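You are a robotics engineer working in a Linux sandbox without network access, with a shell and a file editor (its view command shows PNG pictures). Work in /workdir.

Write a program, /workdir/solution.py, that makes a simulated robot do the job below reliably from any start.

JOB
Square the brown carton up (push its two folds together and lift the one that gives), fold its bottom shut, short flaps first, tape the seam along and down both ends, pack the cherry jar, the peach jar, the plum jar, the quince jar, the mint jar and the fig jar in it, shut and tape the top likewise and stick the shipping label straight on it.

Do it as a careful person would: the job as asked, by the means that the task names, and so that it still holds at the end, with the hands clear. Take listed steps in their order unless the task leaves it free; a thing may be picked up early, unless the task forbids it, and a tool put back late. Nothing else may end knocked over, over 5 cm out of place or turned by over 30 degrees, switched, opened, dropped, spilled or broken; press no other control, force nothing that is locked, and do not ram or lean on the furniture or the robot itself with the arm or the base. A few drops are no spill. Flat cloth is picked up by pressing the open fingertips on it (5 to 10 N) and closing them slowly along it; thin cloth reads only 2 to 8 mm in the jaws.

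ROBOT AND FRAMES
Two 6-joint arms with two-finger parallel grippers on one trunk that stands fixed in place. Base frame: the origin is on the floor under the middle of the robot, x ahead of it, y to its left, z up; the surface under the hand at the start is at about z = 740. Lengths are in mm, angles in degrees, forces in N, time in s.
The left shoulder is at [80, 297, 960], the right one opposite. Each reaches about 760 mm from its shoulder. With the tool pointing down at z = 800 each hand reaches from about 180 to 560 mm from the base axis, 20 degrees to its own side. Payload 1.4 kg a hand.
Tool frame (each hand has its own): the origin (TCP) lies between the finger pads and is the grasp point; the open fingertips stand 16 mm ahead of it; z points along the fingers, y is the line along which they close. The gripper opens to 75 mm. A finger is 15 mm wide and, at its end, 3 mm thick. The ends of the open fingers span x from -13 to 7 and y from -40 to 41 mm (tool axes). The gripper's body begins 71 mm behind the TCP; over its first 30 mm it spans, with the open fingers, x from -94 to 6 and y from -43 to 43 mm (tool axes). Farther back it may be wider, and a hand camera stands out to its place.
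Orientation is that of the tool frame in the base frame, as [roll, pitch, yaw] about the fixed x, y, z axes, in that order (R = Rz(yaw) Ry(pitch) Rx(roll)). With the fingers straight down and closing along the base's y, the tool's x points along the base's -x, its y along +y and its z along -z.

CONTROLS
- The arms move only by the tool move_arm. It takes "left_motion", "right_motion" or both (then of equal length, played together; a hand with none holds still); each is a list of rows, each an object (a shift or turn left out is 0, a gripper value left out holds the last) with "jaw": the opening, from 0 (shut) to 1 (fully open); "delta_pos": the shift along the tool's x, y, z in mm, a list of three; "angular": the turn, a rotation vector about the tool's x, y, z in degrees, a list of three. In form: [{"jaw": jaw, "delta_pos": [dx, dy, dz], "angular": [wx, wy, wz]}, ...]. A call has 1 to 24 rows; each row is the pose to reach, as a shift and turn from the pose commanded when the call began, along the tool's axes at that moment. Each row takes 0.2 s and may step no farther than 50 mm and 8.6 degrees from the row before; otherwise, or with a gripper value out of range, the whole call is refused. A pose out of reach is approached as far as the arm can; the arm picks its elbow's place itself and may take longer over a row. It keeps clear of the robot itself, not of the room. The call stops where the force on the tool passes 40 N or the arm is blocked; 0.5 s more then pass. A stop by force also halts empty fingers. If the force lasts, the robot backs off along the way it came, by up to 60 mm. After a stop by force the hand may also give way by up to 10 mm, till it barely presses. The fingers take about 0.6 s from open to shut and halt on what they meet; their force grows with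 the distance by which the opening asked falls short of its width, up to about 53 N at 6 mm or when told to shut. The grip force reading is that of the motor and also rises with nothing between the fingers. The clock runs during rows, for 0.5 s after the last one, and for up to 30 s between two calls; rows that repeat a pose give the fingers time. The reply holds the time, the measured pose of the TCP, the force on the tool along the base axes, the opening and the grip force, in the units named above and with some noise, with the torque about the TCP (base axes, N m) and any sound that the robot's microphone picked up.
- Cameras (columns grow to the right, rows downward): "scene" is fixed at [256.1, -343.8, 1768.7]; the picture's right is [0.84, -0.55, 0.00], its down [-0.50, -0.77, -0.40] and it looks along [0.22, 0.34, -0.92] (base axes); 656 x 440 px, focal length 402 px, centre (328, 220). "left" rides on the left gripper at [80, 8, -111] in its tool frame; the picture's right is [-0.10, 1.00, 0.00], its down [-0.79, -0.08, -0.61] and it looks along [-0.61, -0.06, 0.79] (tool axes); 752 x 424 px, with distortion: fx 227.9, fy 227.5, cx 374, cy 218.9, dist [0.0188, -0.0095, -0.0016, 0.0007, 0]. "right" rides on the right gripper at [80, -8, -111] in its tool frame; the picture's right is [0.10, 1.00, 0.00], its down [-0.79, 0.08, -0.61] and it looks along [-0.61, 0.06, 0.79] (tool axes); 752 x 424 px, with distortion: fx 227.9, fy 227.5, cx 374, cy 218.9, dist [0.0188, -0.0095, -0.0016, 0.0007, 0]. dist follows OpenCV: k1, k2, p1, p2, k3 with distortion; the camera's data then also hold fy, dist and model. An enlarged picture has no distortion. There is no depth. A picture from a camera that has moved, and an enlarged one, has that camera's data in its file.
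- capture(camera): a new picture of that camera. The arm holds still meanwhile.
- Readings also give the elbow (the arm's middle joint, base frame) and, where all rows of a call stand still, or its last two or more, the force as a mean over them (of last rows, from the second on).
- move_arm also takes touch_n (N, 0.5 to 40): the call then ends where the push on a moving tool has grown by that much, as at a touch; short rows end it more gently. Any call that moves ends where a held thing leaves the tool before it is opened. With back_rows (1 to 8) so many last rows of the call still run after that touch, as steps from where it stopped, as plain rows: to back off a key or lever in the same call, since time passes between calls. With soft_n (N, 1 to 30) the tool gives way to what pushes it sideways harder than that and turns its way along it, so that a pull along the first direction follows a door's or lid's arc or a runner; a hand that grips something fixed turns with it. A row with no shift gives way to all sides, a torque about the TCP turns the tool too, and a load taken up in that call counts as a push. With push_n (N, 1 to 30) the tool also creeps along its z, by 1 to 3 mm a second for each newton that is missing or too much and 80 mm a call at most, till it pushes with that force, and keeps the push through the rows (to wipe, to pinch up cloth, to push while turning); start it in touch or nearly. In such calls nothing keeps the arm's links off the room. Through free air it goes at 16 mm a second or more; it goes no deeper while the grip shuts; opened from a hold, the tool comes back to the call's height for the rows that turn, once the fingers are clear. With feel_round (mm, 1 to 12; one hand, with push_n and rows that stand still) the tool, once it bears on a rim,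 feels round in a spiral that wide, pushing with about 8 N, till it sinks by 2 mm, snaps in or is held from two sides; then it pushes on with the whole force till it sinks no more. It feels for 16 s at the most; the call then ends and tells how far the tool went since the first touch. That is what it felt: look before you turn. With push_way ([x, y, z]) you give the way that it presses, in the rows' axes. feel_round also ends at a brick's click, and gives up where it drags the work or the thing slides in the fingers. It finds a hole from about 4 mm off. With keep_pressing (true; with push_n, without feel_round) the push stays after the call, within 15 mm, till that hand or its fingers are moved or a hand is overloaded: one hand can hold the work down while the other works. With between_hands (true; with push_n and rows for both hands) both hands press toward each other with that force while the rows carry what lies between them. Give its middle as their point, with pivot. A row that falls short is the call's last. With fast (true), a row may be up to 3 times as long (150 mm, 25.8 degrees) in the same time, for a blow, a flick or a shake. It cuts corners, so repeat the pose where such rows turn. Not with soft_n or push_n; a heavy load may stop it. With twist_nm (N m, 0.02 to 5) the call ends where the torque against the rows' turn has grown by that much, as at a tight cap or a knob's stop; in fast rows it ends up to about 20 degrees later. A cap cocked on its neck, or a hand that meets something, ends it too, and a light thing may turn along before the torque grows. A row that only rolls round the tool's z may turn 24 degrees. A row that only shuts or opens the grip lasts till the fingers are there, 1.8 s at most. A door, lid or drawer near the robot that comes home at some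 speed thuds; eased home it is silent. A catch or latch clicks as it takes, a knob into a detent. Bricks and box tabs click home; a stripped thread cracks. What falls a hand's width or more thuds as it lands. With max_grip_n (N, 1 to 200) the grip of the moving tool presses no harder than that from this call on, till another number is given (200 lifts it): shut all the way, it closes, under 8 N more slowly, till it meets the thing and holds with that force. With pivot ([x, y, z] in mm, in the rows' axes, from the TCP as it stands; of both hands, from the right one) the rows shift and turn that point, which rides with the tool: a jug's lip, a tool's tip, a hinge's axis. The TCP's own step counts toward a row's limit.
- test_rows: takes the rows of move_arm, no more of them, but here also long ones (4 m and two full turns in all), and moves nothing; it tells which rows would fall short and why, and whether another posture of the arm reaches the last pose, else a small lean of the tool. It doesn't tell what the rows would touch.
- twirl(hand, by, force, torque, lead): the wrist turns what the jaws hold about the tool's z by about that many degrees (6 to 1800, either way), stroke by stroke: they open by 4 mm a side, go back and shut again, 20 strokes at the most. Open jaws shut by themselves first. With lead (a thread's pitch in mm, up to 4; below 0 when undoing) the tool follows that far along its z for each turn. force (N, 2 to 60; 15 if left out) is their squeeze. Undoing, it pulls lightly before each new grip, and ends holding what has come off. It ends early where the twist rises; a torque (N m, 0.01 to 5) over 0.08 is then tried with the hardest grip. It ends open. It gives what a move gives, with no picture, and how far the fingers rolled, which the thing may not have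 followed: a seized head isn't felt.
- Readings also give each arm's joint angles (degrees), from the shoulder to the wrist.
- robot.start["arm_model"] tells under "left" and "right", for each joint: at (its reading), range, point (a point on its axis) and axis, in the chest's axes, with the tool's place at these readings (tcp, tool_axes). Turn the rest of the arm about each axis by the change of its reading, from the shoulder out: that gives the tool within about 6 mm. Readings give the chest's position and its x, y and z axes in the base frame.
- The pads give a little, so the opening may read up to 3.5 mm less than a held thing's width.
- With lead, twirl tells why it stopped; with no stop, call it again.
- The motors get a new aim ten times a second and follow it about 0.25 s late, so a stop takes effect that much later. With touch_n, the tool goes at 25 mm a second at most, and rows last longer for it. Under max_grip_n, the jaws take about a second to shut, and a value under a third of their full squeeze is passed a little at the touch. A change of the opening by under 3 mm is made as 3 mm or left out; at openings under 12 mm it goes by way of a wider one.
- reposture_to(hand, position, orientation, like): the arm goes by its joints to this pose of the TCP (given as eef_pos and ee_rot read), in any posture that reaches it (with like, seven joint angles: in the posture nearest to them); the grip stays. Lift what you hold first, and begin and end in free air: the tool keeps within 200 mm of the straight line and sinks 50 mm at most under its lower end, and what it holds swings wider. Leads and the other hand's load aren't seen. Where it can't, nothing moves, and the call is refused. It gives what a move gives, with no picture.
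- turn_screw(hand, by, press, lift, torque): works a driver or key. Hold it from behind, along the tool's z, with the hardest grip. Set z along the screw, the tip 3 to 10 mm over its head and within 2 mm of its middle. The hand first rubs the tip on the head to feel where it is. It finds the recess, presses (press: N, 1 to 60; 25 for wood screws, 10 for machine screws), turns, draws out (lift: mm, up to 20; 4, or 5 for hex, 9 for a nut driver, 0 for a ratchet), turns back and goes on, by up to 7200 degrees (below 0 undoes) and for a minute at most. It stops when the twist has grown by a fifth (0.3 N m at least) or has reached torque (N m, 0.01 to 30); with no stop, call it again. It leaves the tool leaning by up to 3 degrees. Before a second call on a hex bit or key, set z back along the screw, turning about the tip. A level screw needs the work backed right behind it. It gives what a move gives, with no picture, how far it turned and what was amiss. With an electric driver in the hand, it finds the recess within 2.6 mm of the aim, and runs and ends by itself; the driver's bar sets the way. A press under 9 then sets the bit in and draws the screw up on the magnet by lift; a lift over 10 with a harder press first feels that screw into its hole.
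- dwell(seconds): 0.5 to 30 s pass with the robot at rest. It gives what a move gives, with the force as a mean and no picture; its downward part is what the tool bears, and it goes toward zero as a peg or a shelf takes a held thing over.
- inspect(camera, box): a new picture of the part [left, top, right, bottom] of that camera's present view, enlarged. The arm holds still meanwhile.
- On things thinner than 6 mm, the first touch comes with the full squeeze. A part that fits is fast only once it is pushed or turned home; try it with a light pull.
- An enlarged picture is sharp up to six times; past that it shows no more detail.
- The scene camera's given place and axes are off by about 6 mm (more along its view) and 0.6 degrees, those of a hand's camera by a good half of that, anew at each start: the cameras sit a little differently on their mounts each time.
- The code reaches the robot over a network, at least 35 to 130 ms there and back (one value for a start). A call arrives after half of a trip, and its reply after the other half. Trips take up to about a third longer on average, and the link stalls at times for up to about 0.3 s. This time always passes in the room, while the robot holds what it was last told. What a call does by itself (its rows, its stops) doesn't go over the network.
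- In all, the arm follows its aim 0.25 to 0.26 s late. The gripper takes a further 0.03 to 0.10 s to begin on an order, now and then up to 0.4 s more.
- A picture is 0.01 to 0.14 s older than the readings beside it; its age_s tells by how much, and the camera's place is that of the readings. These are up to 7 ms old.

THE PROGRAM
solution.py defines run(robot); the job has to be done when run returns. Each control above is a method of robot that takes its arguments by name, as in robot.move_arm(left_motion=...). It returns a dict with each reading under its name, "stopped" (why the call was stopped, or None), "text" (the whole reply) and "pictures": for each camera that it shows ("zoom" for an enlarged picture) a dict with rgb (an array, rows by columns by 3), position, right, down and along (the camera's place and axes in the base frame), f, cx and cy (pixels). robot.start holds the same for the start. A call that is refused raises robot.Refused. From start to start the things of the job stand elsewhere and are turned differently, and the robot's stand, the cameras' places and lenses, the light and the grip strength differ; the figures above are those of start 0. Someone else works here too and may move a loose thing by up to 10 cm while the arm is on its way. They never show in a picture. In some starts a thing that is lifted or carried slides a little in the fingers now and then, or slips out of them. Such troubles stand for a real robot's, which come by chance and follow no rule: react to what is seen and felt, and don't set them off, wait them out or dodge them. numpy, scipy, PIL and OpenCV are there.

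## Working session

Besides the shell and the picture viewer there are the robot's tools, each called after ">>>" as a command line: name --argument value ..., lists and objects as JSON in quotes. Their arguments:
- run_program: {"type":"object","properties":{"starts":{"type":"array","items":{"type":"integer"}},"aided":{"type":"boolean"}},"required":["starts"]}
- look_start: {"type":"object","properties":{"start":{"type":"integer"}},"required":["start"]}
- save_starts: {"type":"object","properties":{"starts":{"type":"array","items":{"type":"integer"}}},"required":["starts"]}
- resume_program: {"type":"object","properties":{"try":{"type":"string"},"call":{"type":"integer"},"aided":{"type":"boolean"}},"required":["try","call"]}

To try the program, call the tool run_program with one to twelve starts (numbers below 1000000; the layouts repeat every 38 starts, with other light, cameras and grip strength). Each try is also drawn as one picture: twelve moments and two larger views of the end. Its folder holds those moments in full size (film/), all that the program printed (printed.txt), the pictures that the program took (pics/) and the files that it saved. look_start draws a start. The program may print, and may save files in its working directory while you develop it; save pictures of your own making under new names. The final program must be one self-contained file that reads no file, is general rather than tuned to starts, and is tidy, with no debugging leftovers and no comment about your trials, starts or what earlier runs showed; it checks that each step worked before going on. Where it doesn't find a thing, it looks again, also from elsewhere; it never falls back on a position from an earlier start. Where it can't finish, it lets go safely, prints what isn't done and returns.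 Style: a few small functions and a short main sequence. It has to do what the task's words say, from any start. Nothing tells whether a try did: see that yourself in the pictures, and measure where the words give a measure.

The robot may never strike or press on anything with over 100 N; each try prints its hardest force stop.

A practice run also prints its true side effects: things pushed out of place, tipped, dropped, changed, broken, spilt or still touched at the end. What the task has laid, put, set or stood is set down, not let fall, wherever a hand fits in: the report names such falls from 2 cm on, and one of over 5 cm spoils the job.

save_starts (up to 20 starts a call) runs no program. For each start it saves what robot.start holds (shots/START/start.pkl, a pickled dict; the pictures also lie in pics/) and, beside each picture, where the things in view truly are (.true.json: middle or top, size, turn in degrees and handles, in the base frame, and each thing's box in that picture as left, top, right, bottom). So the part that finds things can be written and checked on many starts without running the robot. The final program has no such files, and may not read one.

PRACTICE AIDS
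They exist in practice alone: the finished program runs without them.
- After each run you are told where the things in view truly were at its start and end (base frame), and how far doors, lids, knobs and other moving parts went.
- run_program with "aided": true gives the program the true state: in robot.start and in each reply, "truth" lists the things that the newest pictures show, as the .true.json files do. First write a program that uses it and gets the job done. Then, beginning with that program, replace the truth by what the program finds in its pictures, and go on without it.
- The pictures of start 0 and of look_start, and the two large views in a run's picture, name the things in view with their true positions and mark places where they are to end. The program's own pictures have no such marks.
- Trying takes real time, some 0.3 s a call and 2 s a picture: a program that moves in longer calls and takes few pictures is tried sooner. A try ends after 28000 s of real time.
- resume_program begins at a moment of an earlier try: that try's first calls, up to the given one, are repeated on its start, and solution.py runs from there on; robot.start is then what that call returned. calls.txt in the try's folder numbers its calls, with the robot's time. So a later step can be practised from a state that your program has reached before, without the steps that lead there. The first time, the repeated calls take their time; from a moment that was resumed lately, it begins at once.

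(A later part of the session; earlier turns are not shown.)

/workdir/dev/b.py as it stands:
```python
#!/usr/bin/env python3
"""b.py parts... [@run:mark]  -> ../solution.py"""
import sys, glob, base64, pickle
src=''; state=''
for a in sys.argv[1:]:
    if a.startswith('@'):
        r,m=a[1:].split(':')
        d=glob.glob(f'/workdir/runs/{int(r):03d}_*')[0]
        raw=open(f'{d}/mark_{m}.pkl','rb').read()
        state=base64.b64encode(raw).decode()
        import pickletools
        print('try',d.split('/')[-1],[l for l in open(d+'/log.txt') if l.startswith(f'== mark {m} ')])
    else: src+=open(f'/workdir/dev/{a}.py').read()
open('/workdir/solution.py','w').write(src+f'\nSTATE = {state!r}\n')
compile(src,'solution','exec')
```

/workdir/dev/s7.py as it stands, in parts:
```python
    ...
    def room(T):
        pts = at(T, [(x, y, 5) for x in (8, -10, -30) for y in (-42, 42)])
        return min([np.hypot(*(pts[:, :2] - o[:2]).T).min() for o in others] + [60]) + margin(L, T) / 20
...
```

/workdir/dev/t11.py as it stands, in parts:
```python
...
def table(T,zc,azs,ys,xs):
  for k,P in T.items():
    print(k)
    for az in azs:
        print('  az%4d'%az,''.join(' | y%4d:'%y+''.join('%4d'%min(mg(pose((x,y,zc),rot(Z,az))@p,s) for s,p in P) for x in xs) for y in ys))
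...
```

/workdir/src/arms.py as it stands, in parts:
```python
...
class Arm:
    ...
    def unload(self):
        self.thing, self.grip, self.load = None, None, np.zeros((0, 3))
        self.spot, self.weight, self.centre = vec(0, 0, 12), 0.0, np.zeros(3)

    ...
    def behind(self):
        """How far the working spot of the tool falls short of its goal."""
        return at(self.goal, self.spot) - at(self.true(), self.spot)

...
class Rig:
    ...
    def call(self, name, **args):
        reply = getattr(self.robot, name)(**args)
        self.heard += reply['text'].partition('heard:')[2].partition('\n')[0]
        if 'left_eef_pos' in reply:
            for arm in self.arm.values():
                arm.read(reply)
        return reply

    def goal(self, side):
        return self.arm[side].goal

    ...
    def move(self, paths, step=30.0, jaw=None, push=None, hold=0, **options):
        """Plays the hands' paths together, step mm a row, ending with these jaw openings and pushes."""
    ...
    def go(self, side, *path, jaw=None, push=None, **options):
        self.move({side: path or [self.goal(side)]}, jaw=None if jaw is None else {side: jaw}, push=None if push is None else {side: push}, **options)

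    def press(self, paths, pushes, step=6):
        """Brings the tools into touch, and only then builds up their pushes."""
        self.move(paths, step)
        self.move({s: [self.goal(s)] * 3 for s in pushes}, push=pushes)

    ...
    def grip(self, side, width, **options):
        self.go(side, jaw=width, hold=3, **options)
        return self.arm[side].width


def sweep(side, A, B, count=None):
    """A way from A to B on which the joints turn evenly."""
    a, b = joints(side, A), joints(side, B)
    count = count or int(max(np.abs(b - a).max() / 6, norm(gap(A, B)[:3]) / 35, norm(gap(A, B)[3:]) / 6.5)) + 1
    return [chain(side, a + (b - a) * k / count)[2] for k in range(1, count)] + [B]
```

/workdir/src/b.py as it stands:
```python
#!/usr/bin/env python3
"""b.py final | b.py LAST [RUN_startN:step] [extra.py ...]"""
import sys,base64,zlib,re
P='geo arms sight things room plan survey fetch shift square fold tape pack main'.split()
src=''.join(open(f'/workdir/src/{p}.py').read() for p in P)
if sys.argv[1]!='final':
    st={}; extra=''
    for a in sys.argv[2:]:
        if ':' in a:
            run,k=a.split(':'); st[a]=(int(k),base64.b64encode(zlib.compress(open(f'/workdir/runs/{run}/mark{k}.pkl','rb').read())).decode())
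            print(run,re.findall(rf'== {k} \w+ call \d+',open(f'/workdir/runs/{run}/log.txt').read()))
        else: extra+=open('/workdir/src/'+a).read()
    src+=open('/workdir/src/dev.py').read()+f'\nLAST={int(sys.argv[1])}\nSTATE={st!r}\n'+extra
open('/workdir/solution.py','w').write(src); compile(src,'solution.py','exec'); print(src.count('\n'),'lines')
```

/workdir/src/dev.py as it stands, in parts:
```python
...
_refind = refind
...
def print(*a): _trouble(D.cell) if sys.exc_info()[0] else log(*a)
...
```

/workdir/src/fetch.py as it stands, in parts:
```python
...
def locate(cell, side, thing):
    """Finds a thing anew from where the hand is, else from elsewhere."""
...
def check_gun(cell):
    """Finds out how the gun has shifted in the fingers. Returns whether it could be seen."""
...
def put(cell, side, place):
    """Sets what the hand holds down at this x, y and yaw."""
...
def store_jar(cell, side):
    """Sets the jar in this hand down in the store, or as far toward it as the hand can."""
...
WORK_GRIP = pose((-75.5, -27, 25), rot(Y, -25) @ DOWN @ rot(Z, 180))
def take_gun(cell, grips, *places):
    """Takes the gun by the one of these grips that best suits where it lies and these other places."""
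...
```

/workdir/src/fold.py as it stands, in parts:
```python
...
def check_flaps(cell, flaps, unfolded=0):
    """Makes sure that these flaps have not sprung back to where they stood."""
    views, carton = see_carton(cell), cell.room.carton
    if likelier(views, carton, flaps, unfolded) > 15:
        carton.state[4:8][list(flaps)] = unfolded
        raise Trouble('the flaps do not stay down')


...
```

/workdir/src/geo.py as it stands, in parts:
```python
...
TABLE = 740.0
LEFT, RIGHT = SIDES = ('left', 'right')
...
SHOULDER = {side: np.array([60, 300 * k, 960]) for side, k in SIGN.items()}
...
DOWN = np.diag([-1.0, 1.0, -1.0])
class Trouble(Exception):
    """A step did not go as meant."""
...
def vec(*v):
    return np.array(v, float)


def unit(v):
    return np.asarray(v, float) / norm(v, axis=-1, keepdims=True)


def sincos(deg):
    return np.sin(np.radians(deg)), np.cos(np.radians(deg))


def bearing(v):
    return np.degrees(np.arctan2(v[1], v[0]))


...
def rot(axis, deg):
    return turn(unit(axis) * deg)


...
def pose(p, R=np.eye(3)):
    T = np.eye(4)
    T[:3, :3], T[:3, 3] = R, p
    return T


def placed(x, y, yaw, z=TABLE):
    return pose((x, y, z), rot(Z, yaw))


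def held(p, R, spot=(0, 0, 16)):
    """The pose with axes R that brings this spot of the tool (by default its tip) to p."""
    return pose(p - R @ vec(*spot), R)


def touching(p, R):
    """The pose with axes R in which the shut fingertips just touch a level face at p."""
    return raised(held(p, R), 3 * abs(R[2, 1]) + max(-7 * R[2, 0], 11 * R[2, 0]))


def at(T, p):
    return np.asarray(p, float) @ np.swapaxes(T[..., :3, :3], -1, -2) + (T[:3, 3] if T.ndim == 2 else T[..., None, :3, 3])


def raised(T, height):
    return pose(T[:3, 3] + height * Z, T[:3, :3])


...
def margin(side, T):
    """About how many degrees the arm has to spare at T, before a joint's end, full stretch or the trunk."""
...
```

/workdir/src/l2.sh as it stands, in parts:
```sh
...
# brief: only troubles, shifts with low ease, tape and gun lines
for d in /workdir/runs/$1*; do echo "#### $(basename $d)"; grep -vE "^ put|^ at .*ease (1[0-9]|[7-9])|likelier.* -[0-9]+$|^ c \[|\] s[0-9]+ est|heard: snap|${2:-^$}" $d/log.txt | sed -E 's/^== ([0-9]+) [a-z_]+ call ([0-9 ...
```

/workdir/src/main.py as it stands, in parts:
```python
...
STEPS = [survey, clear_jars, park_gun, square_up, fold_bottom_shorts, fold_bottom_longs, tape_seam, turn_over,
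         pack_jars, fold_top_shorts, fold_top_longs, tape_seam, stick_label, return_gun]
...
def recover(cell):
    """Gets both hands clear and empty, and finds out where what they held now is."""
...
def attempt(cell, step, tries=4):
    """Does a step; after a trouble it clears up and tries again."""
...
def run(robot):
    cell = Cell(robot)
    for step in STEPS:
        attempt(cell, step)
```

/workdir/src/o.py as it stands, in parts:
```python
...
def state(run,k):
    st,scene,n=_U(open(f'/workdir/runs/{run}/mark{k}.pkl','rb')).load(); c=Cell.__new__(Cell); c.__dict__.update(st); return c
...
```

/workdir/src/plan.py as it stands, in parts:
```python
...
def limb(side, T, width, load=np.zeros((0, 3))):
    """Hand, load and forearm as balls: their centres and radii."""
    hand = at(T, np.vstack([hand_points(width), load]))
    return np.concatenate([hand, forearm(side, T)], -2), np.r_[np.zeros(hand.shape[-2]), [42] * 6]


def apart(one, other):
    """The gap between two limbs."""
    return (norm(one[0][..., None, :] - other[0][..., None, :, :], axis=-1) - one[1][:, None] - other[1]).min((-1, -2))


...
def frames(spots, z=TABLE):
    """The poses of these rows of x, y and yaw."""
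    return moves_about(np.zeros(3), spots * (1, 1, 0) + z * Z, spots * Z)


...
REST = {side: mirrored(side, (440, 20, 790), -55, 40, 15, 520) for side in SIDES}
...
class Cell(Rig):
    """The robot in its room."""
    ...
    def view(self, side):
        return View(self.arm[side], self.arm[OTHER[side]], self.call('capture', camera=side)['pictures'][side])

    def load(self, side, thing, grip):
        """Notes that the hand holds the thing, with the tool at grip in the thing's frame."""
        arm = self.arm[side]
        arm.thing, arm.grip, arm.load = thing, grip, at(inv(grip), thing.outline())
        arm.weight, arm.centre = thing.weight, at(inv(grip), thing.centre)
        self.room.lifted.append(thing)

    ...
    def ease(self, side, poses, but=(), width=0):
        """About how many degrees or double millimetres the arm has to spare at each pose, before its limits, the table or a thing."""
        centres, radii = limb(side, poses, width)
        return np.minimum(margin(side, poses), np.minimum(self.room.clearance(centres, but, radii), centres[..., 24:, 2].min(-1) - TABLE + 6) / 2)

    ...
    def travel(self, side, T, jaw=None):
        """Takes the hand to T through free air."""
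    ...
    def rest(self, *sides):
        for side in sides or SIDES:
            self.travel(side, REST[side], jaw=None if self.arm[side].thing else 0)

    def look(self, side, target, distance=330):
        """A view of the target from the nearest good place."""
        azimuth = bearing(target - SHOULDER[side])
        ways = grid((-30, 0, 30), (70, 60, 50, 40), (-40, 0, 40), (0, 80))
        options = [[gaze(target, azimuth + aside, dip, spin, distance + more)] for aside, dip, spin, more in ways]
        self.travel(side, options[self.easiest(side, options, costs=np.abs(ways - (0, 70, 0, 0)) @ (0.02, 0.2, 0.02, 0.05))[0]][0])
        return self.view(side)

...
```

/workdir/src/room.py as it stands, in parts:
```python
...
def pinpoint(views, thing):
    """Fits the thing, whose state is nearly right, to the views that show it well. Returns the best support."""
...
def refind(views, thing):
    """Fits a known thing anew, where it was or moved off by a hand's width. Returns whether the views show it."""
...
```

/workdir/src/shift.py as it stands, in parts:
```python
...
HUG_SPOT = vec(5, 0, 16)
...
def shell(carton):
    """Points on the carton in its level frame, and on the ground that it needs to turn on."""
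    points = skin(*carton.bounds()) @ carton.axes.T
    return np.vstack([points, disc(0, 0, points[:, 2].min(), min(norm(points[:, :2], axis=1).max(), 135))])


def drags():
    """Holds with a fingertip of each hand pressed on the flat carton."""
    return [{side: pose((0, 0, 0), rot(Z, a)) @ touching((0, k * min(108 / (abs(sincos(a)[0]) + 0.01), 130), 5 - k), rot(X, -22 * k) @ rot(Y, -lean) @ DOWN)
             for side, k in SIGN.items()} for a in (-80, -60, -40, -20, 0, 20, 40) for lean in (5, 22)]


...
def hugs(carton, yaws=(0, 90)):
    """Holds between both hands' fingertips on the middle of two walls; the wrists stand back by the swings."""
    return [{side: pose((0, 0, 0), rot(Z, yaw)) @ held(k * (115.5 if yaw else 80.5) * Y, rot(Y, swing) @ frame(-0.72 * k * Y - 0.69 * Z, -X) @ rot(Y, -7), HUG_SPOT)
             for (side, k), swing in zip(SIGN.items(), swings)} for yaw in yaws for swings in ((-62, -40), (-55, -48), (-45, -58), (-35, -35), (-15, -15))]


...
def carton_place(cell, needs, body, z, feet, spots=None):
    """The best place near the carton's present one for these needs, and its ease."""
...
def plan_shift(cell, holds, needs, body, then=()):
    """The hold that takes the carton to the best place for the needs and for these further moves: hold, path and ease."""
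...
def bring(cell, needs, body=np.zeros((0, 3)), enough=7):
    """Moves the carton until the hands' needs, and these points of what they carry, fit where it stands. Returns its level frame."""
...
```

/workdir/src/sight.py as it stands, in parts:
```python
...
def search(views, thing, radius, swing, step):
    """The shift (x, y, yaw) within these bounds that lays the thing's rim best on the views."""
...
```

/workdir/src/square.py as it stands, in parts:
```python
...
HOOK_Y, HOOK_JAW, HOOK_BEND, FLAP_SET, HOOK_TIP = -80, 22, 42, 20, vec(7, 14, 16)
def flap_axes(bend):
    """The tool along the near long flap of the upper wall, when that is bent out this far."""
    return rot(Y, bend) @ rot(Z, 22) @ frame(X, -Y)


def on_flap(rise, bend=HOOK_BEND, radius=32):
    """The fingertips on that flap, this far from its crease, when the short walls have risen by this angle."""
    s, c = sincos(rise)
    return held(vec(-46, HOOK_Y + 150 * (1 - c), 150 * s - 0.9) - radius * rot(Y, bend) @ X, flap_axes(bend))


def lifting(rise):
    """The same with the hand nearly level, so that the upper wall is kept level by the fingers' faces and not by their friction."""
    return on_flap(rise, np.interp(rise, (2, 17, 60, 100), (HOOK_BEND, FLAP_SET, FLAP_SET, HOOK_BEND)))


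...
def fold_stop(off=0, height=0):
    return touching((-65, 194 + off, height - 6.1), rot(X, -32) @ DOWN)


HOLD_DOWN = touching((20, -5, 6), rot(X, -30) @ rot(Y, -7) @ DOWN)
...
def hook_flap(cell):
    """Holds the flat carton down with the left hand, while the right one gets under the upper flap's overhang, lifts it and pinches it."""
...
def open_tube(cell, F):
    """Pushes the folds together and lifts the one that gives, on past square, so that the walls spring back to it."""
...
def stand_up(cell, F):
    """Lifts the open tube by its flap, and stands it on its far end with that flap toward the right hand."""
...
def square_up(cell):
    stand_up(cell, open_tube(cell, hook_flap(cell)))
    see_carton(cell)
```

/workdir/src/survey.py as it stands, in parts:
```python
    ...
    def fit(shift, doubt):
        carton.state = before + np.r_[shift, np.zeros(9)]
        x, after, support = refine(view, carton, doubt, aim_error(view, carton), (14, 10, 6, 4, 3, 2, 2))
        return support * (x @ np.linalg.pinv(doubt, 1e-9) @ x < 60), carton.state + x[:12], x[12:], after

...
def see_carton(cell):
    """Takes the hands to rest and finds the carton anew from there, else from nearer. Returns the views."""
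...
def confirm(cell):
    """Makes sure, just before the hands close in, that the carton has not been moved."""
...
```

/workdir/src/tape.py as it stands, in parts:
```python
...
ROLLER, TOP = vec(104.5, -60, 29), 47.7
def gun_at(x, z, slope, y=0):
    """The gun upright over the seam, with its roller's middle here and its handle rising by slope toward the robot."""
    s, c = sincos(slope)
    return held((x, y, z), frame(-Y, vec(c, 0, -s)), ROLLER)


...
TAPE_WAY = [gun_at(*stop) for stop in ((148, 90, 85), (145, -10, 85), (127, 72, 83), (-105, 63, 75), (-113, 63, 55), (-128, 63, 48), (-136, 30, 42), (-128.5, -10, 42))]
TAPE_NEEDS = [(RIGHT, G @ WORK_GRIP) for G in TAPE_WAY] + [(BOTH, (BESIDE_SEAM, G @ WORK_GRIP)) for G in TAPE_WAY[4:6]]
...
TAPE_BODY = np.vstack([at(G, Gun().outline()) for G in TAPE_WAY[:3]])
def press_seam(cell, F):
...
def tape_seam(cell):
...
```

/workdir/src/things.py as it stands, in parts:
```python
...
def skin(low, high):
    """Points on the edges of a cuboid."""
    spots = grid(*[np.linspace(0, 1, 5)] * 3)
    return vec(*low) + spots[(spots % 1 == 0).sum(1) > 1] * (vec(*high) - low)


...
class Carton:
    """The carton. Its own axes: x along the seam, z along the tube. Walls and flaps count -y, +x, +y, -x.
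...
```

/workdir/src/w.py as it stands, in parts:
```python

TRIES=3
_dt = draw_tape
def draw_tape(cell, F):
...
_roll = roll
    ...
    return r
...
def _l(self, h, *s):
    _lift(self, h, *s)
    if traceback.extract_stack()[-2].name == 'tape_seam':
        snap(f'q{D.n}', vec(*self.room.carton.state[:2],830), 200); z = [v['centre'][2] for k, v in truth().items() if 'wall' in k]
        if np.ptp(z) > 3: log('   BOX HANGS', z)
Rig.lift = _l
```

```bash
cd /workdir/src && ./e <<'E'
sub('tape', "touching((-80, 62, TOP), rot(X, -52) @ rot(Y, -33) @ DOWN)", "touching((-80, 62, TOP), rot(X, -30) @ rot(Y, -25) @ DOWN @ rot(Z, 10))")
E
grep -h "STOP" /workdir/runs/08[0-9]*/log.txt /workdir/runs/07[4-9]*/log.txt | cut -c1-210 | sed 's/ out of reach, approached as far as the arm can//' | head -30; python3 - <<'E'
import pickle
s=pickle.load(open('/workdir/shots/0/start.pkl','rb')); print(s['text'][:1500])
E
```

```text
 [449] STOP stopped in row 6 (left hand): the held thing left the tool; the commanded pose is now []
 [468] STOP stopped in row 4 (left hand): the held thing left the tool; the commanded pose is now []
 [487] STOP stopped in row 5 (left hand): the held thing left the tool; the commanded pose is now []
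 [722] STOP ["right hand: row 20 (row 20: the arm would meet the robot's body; short by 6.0 mm and 3.0 degrees)"]
 [111] STOP stopped in row 5 (left hand): the held thing left the tool; the commanded pose is now []
 [154] STOP ["left hand: row 14 (row 14: the arm would meet the robot's body; short by 5.0 mm and 3.0 degrees)"]
 [157] STOP ["left hand: row 2 (row 2: the arm would meet the robot's body; short by 7.0 mm and 4.0 degrees)"]
 [171] STOP ["right hand: row 2 (row 2: the arm would meet the robot's body; short by 3.0 mm and 1.0 degrees)"]
 [140] STOP stopped in row 14 (right hand): the force on the tool passed its limit at 40 N (the r []
 [147] STOP stopped in row 14 (right hand): the force on the tool passed its limit at 40 N (the r []
 [233] STOP stopped in row 14 (right hand): the force on the tool passed its limit at 40 N (the r []
 [63] STOP stopped in row 5 (left hand): the held thing left the tool; the commanded pose is now []
 [157] STOP stopped in row 3 (right hand): the force on the tool passed its limit at 40 N (the re []
 [566] STOP stopped in row 24 (left hand): the force on the tool passed its limit at 40 N (the re []
 [568] STOP stopped (left hand): the force on the tool passed its limit at 40 N (the readings are []
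 [85] STOP stopped in row 5 (left hand): the held thing left the tool; the commanded pose is now []
 [116] STOP ["right hand: row 1 (row 1: the arm would meet the robot's body; short by 3.0 mm and 1.0 degrees)"]
 [118] STOP ["right hand: row 1 (row 1: the arm would meet the robot's body; short by 4.0 mm and 1.0 degrees)"]
 [133] STOP ["right hand: row 1 (row 1: the arm would meet the robot's body; short by 5.0 mm and 1.0 degrees)"]
 [135] STOP ["right hand: row 1 (row 1: the arm would meet the robot's body; short by 4.0 mm and 1.0 degrees)"]
 [145] STOP ['right hand: row 1 (row 1: the arm would meet the other arm; short by 6.0 mm and 0.0 degrees)']
 [151] STOP ['right hand: row 3 (row 3: the arm would meet the other arm; short by 7.0 mm and 0.0 degrees)']
 [153] STOP ['left hand: row 1 (row 1: the arm would meet the other arm; short by 14.0 mm and 5.0 degrees)']
time_s: 0.0
left_eef_pos: [304.2, 254.1, 1012.3]
left_ee_rot: [-179.9, 0.5, 179.6]
left_force: [0.2, 0.1, -0.2]
left_ft_torque: [0.01, 0.02, -0.01]
left_grip_width: 75.0
left_grip_force: 0.1
left_joint angles: [9.1, 4.2, 0.0, 92.8, 82.5, 90.0, 8.7]
left_elbow: [99.1, 294.0, 1223.1]
right_eef_pos: [272.1, -24.3, 965.5]
right_ee_rot: [179.5, 0.0, -179.5]
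right_force: [-0.3, -0.4, -0.7]
right_ft_torque: [0.01, 0.01, -0.02]
right_grip_width: 75.0
right_grip_force: 0.1
right_joint angles: [47.0, 22.9, 0.0, 80.3, 76.4, 89.6, 46.5]
right_elbow: [143.8, -210.0, 1203.0]
chest position: [-0.1, 0.1, 960.1]
chest axes: [[1.0, 0.0, 0.0], [0.0, 1.0, 0.0], [0.0, 0.0, 1.0]]
```

```bash
cd /workdir/src && ./e <<'E'
sub('square', "HOOK_Y, HOOK_JAW, HOOK_BEND, FLAP_SET, HOOK_TIP = -80, 22, 42, 20, vec(7, 14, 16)", "HOOK_Y, HOOK_JAW, HOOK_BEND, FLAP_SET = -80, 56, 42, 20")
fn('square', 'under_flap', '''def lower_tip(jaw=HOOK_JAW):
    return vec(7, jaw / 2 + 3, 16)


def under_flap(x, height, jaw=HOOK_JAW):
    """The lower fingertip before that flap, with its lowest edge at this height above the table."""
    return held((x, HOOK_Y, height - 6.1), flap_axes(HOOK_BEND), lower_tip(jaw))


def lying(F, rise):
    """The carton's axes and state when it lies in the frame F with its short walls risen by this angle."""
    return Carton.LYING, vec(*at(F, 75 * (1 - sincos(rise)[1]) * Y)[:2], bearing(F[:3, 0]), 180 - rise, *[0] * 6, -FLAP_SET, 0)
''')
sub('square', "arm.spot = HOOK_TIP", "arm.spot = lower_tip()")
sub('square', """    for bend, radius in ((4, 68), (9, 68), (16, 68), (24, 68), (32, 67), (40, 64), (47, 58), (47, 48), (47, 38)):
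        spring, R = min(bend / 2.5, 6), rot(Y, bend)
        x, _, height = vec(-48, 0, 6.5) - radius * R @ X
        cell.go(RIGHT, G @ under_flap(x, height), push=G[:3, :3] @ R @ (2 + spring, 0, spring), step=3)
""", """    cell.room.carton.else_forms = [lying(F, 2)]
    for bend, radius, jaw in zip((4, 9, 16, 24, 32, 40, 47, 47, 47), (68, 68, 68, 68, 67, 64, 58, 48, 38), (56, 56, 56, 56, 49, 42, 35, 28, 22)):
        spring, R, cell.arm[RIGHT].spot = min(bend / 2.5, 6), rot(Y, bend), lower_tip(jaw)
        x, _, height = vec(-48, 0, 6.5) - radius * R @ X
        cell.go(RIGHT, G @ under_flap(x, height, jaw), jaw=jaw, push=G[:3, :3] @ R @ (2 + spring, 0, spring), step=3)
""")
sub('square', """    cell.lift(40, LEFT)
    if cell.arm[RIGHT].width < 1:
        raise Trouble('the flap is not in the fingers')
    return G
""", """    cell.lift(40, LEFT)
    return G


def catch_flap(cell, rise):
    \"\"\"Pinches that flap again when the tube already lies partly open.\"\"\"
    F = placed(*cell.room.carton.state[:3], TABLE + 6.1) @ pose(75 * (sincos(rise)[1] - 1) * Y)
    cell.travel(RIGHT, F @ pose(-80 * rot(Y, FLAP_SET) @ X) @ lifting(rise), jaw=36)
    cell.go(RIGHT, F @ lifting(rise), step=10)
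    cell.grip(RIGHT, 0)
    return F


def check_flap_held(cell):
    if cell.arm[RIGHT].width < 1:
        raise Trouble('the flap is not in the fingers')
""")
fn('square', 'open_tube', '''def open_tube(cell, F, first):
    """Pushes the folds together and lifts the one that gives, from its first rise on past square, so that the walls spring back to it."""
    carton = cell.room.carton
    needs = [(RIGHT, lifting(rise)) for rise in (2, 17, 45, 90, 120, 140)] + [(LEFT, fold_stop()), (LEFT, fold_stop(25, 40))]
    body = np.vstack([skin((-121, -185, -6), (121, 185, 6)), skin((-121, 180, 40), (121, 320, 150))])
    place, _ = carton_place(cell, needs, body, F[2, 3], skin((-110, -165, -6), (110, 165, -6)))
    path = frames(np.linspace((*F[:2, 3], bearing(F[:3, 0])), place, 5), F[2, 3])
    F, shifted = path[-1], path[-1] @ pose(6 * Y)

    def lift(rises, left, down, **options):
        cell.go(RIGHT, *[shifted @ lifting(max(rise, first)) for rise in rises], push=left * F[:3, 1] - down * Z, **options)
        check_flap_held(cell)

    check_flap_held(cell)
    cell.travel(LEFT, REST[LEFT])
    carton.else_forms = [lying(F, rise) for rise in (2, 15, 30, 45, 60, 75, 90)]
    cell.go(RIGHT, *path @ lifting(first), step=15, hold=2)
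    carton.state[:3] = lying(F, first)[1][:3]
    cell.travel(LEFT, F @ fold_stop(12, 30))
    cell.press({LEFT: [F @ fold_stop(8, 4), F @ fold_stop(0, 0)]}, {LEFT: -8 * Z})
    lift([2], 6, 0, step=3)
    lift(range(5, 31, 3), 6, 0)
    lift((35, 40, 45, 50), 5, 0.5)
    if cell.arm[RIGHT].behind() @ F[:3, 1] > 16:
        lift(range(45, 1, -4), 0, 0)
        raise Trouble('the walls do not give')
    lift(range(55, 106, 5), 3, 2)
    lift([110], 1, 6, step=5)
    cell.go(LEFT, F @ fold_stop(30, 10), F @ fold_stop(130, 110), push=0 * Z)
    cell.go(LEFT, *sweep(LEFT, cell.goal(LEFT), held(SHOULDER[LEFT], rot(Z, 30), SHOULDER[LEFT]) @ REST[LEFT]), step=45)
    lift(range(115, 141, 5), 0, 7)
    cell.call('dwell', seconds=8)
    lift(range(135, 89, -5), 0, 0)
    return shifted
''')
fn('square', 'square_up', '''def square_up(cell):
    carton = cell.room.carton
    if carton.axes[2, 2] < 0.5:
        rise = min(180 - carton.state[3], 90)
        stand_up(cell, open_tube(cell, catch_flap(cell, rise) if rise > 8 else hook_flap(cell), rise))
        see_carton(cell)
    if carton.axes[2, 2] < 0.5 or abs(carton.state[3] - 90) > 12:
        raise Trouble('the carton does not stand square')
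''')
sub('square', "    cell.grip(RIGHT, 30)\n    cell.go(RIGHT, T @ pose((0, 0, -40))", "    cell.grip(RIGHT, 30)\n    cell.go(RIGHT, T @ pose((0, 0, -40))")
fn('room', 'refind', '''def refind(views, thing, wide=False):
    """Fits a known thing anew, where it was, moved off by a hand's width or, if wide, more. Returns its support, or 0 if it is not seen."""
    before, fits = thing.state, []
    for radius, swing, step in ((12, 6, 4), (120, thing.swing, 8), (240, 90, 13))[:2 + wide]:
        thing.state = before + np.r_[search(views, thing, radius, swing, step), np.zeros(len(before) - 3)]
        fits.append((pinpoint(views, thing), thing.state))
        if fits[-1][0] > 0.8:
            break
    support, thing.state = max(fits + [(0.6, before)], key=lambda fit: fit[0])
    return support * (support > 0.6)
''')
fn('survey', 'other_form', '''def find_form(views, carton, wide):
    """Finds the carton in the likeliest of the forms that its last handling may have left it in. Returns whether it did."""
    fits = [(0.1, carton.axes, carton.state)]
    for carton.axes, state in [(carton.axes, carton.state), *carton.else_forms]:
        carton.state = state
        fits.append((refind(views, carton, wide), carton.axes, np.r_[carton.state[:4], state[4:]]))
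        if fits[-1][0] > 0.85:
            break
    support, carton.axes, carton.state = max(fits, key=lambda fit: fit[0])
    return support > 0.1
''')
fn('survey', 'see_carton', '''def see_carton(cell):
    """Takes the hands to rest and finds the carton anew from there, else from nearer. Returns the views."""
    carton = cell.room.carton
    cell.rest()
    views = [cell.view(side) for side in SIDES]
    for side in (*SIDES, None):
        if find_form(views, carton, side != LEFT):
            carton.else_forms = []
            return views
        if side:
            views.append(cell.look(side, carton.pose()[:3, 3], 400))
            cell.rest(side)
    raise Trouble('the carton was not found')
''')
sub('shift', """        first = min(cell.ease(side, np.array([F @ T, raised(F @ T, 70)]), [carton]).min() for side, T in hold.items())
        if first > 1:
            held_needs = [(side, move @ T) for side, T in hold.items() for move in (np.eye(4), pose(70 * Z), *then)]
""", """        near = [(side, P) for side, T in hold.items() for P in (T, raised(T, 70), backed(T, 35))]
        first = min(cell.ease(side, F @ T, [carton]) for side, T in near)
        if first > 1:
            held_needs = near + [(side, move @ T) for side, T in hold.items() for move in then]
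""")
fn('shift', 'hug', '''def backed(T, off):
    """The hold T, this much farther from the carton's middle."""
    return pose(off * unit(at(T, HUG_SPOT))) @ T


def hug(cell, hold, path):
    def both(places, off=0, force=0, **options):
        cell.move({side: [F @ backed(T, off) for F in places] for side, T in hold.items()},
                  push={side: -force * places[-1][:3, :3] @ unit(at(T, HUG_SPOT)) for side, T in hold.items()}, **options)

    for side, T in hold.items():
        cell.travel(side, path[0] @ backed(T, 35), jaw=0)
        cell.arm[side].spot = HUG_SPOT
    confirm(cell)
    both(path[:1], 3, step=10)
    both(path[:1] * 4, force=15)
    both(path, force=15, step=15)
    both(path[-1:] * 4)
    both(path[-1:], 35, step=10)
    for arm in cell.arm.values():
        arm.unload()
''')
fn('tape', 'tape_seam', '''def tape_seam(cell):
    if cell.room.carton.state[[4, 6]].min() < 89:
        F = bring(cell, TAPE_NEEDS, TAPE_BODY, 1)
        take_gun(cell, [WORK_GRIP])
        cell.travel(RIGHT, F @ gun_at(140, 130, 80, -110) @ cell.arm[RIGHT].grip)
        press_seam(cell, F)
        if not check_gun(cell) or margin(RIGHT, F @ TAPE_WAY @ cell.arm[RIGHT].grip).min() < 0:
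            raise Trouble('the gun has slipped in the fingers')
        cell.arm[RIGHT].spot = at(inv(cell.arm[RIGHT].grip), ROLLER)
        draw_tape(cell, F)
        cell.lift(40, LEFT)
        cell.rest(LEFT)
        put(cell, RIGHT, cell.room.gun_park)
    check_flaps(cell, (0, 2), 52)
''')
fn('main', 'attempt', '''def attempt(cell, step, tries=10):
    """Does a step; after a trouble it clears up and tries again. Returns whether the step was done."""
    for k in range(tries):
        try:
            if k:
                recover(cell)
            step(cell)
            return True
        except (Trouble, cell.robot.Refused) as trouble:
            print(f'{step.__name__}: {trouble}')
    return False
''')
fn('main', 'run', '''def run(robot):
    cell = Cell(robot)
    for k, step in enumerate(STEPS):
        if not attempt(cell, step):
            attempt(cell, let_go, 2)
            print('not done:', ', '.join(left.__name__ for left in STEPS[k:]))
            return
''')
sub('main', '''def recover(cell):
    """Gets both hands clear and empty, and finds out where what they held now is."""
''', '''def let_go(cell):
    """Gets both hands clear and empty."""
''')
sub('main', '''    for side, arm in cell.arm.items():
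        if side in lost:
            locate(cell, side, lost[side])
        elif isinstance(arm.thing, Jar):
            store_jar(cell, side)
        elif arm.thing:
            put(cell, side, arm.thing.state)
        arm.unload()
    see_carton(cell)
''', '''    for side, arm in cell.arm.items():
        if side in lost:
            locate(cell, side, lost[side])
        elif isinstance(arm.thing, Jar):
            store_jar(cell, side)
        elif arm.thing:
            put(cell, side, arm.thing.state)
        arm.unload()
''')
sub('main', "                recover(cell)\n", "                let_go(cell)\n            if k and cell.room.gun_home:\n                see_carton(cell)\n")
sub('dev', "            attempt(cell, step, TRIES)\n", "            assert attempt(cell, step, TRIES)\n")
sub('dev', "def refind(views, thing):\n    before = thing.state.copy(); r = _refind(views, thing)", "def refind(views, thing, wide=False):\n    before = thing.state.copy(); r = _refind(views, thing, wide); D.sup = getattr(D, 'sup', []) + [round(float(r), 2)]")
sub('dev', "np.round(getattr(c, 'seen', [0])[:5]), out,", "'sup', getattr(D, 'sup', [])[-3:], out,")
E
sed -i 's/^TRIES=3/TRIES=5/; s/if np.ptp(z) > 3: log/if np.ptp(z) > 3 or min(abs(max(z) - 861), abs(max(z) - 787.5)) > 3: log/' w.py; cat main.py | sed -n 8,75p; ./b.py 13 w.py
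```

```text
def back_off(cell, side):
    """Lets a hand's push go, and takes the hand out of the work."""
    arm = cell.arm[side]
    ways = [raised(arm.true() @ pose((0, 0, -back)), up) for back, up in ((10, 60), (40, 30), (50, 0), (0, 0))]
    with suppress(Trouble):
        cell.go(side, arm.true(), push=0 * Z, jaw=None if arm.thing or arm.width < 1 else arm.width + 20, hold=2)
        cell.go(side, max(ways, key=lambda T: min(margin(side, T), 2)), step=15)


def let_go(cell):
    """Gets both hands clear and empty."""
    lost = {side: arm.thing for side, arm in cell.arm.items() if arm.thing and abs(arm.width - arm.thing.width) > 8}
    for side in lost:
        T = cell.arm[side].true() @ inv(cell.arm[side].grip)
        cell.release(side, (*T[:2, 3], bearing(T[:3, 0])), 40)
    for side in SIDES:
        back_off(cell, side)
    for side, arm in cell.arm.items():
        if side in lost:
            locate(cell, side, lost[side])
        elif isinstance(arm.thing, Jar):
            store_jar(cell, side)
        elif arm.thing:
            put(cell, side, arm.thing.state)
        arm.unload()


def attempt(cell, step, tries=10):
    """Does a step; after a trouble it clears up and tries again. Returns whether the step was done."""
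    for k in range(tries):
        try:
            if k:
                let_go(cell)
            if k and cell.room.gun_home:
                see_carton(cell)
            step(cell)
            return True
        except (Trouble, cell.robot.Refused) as trouble:
            print(f'{step.__name__}: {trouble}')
    return False


def run(robot):
    cell = Cell(robot)
    for k, step in enumerate(STEPS):
        if not attempt(cell, step):
            attempt(cell, let_go, 2)
            print('not done:', ', '.join(left.__name__ for left in STEPS[k:]))
            return
2035 lines
```

```bash
cd /workdir/src && ./e <<'E'
sub('shift', "60 * (carton.state[3] > 172))", "60 * carton.axes[2, 1].round())")
E
./b.py 13 w.py; python3 - <<'E'
from o import *
c=state('085_start26',3); c.room.kept=[]
needs=[(LEFT, HOLD_DOWN), (RIGHT, under_flap(-145, 0)), (RIGHT, under_flap(-145, 40)), (RIGHT, on_flap(2))]
t=time.time(); h,p,e=plan_shift(c,drags(),needs,shell(c.room.carton)); print(p[-1][:3,3],e,time.time()-t)
F=placed(490,0,8,746.1); print([apart(limb(LEFT,F@HOLD_DOWN,0),limb(RIGHT,F@T,w)) for T,w in ((under_flap(-116,4),56),(under_flap(-110,34),56),(under_flap(-75,35,22),22),(on_flap(2),0))])
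c=state('085_start35',7); h,p,e=plan_shift(c,hugs(c.room.carton,(0,)),[],shell(c.room.carton)); print(p[-1][:3,3],e)
E
```

```text
2035 lines
[435.  140.  746.1] 17.341296572116775 1.2855546474456787
[np.float64(58.144300075079755), np.float64(64.80159515358672), np.float64(51.59964896403086), np.float64(56.96726232308776)]
[450.    0.  861.3] 17.01786715649282
```

```bash
cd /workdir/src && ./e <<'E'
sub('square', "touching((20, -5, 6), rot(X, -30) @ rot(Y, -7)", "touching((26, 4, 6), rot(X, -30) @ rot(Y, -6)")
E
./b.py 13 w.py
```

```text
2035 lines
```

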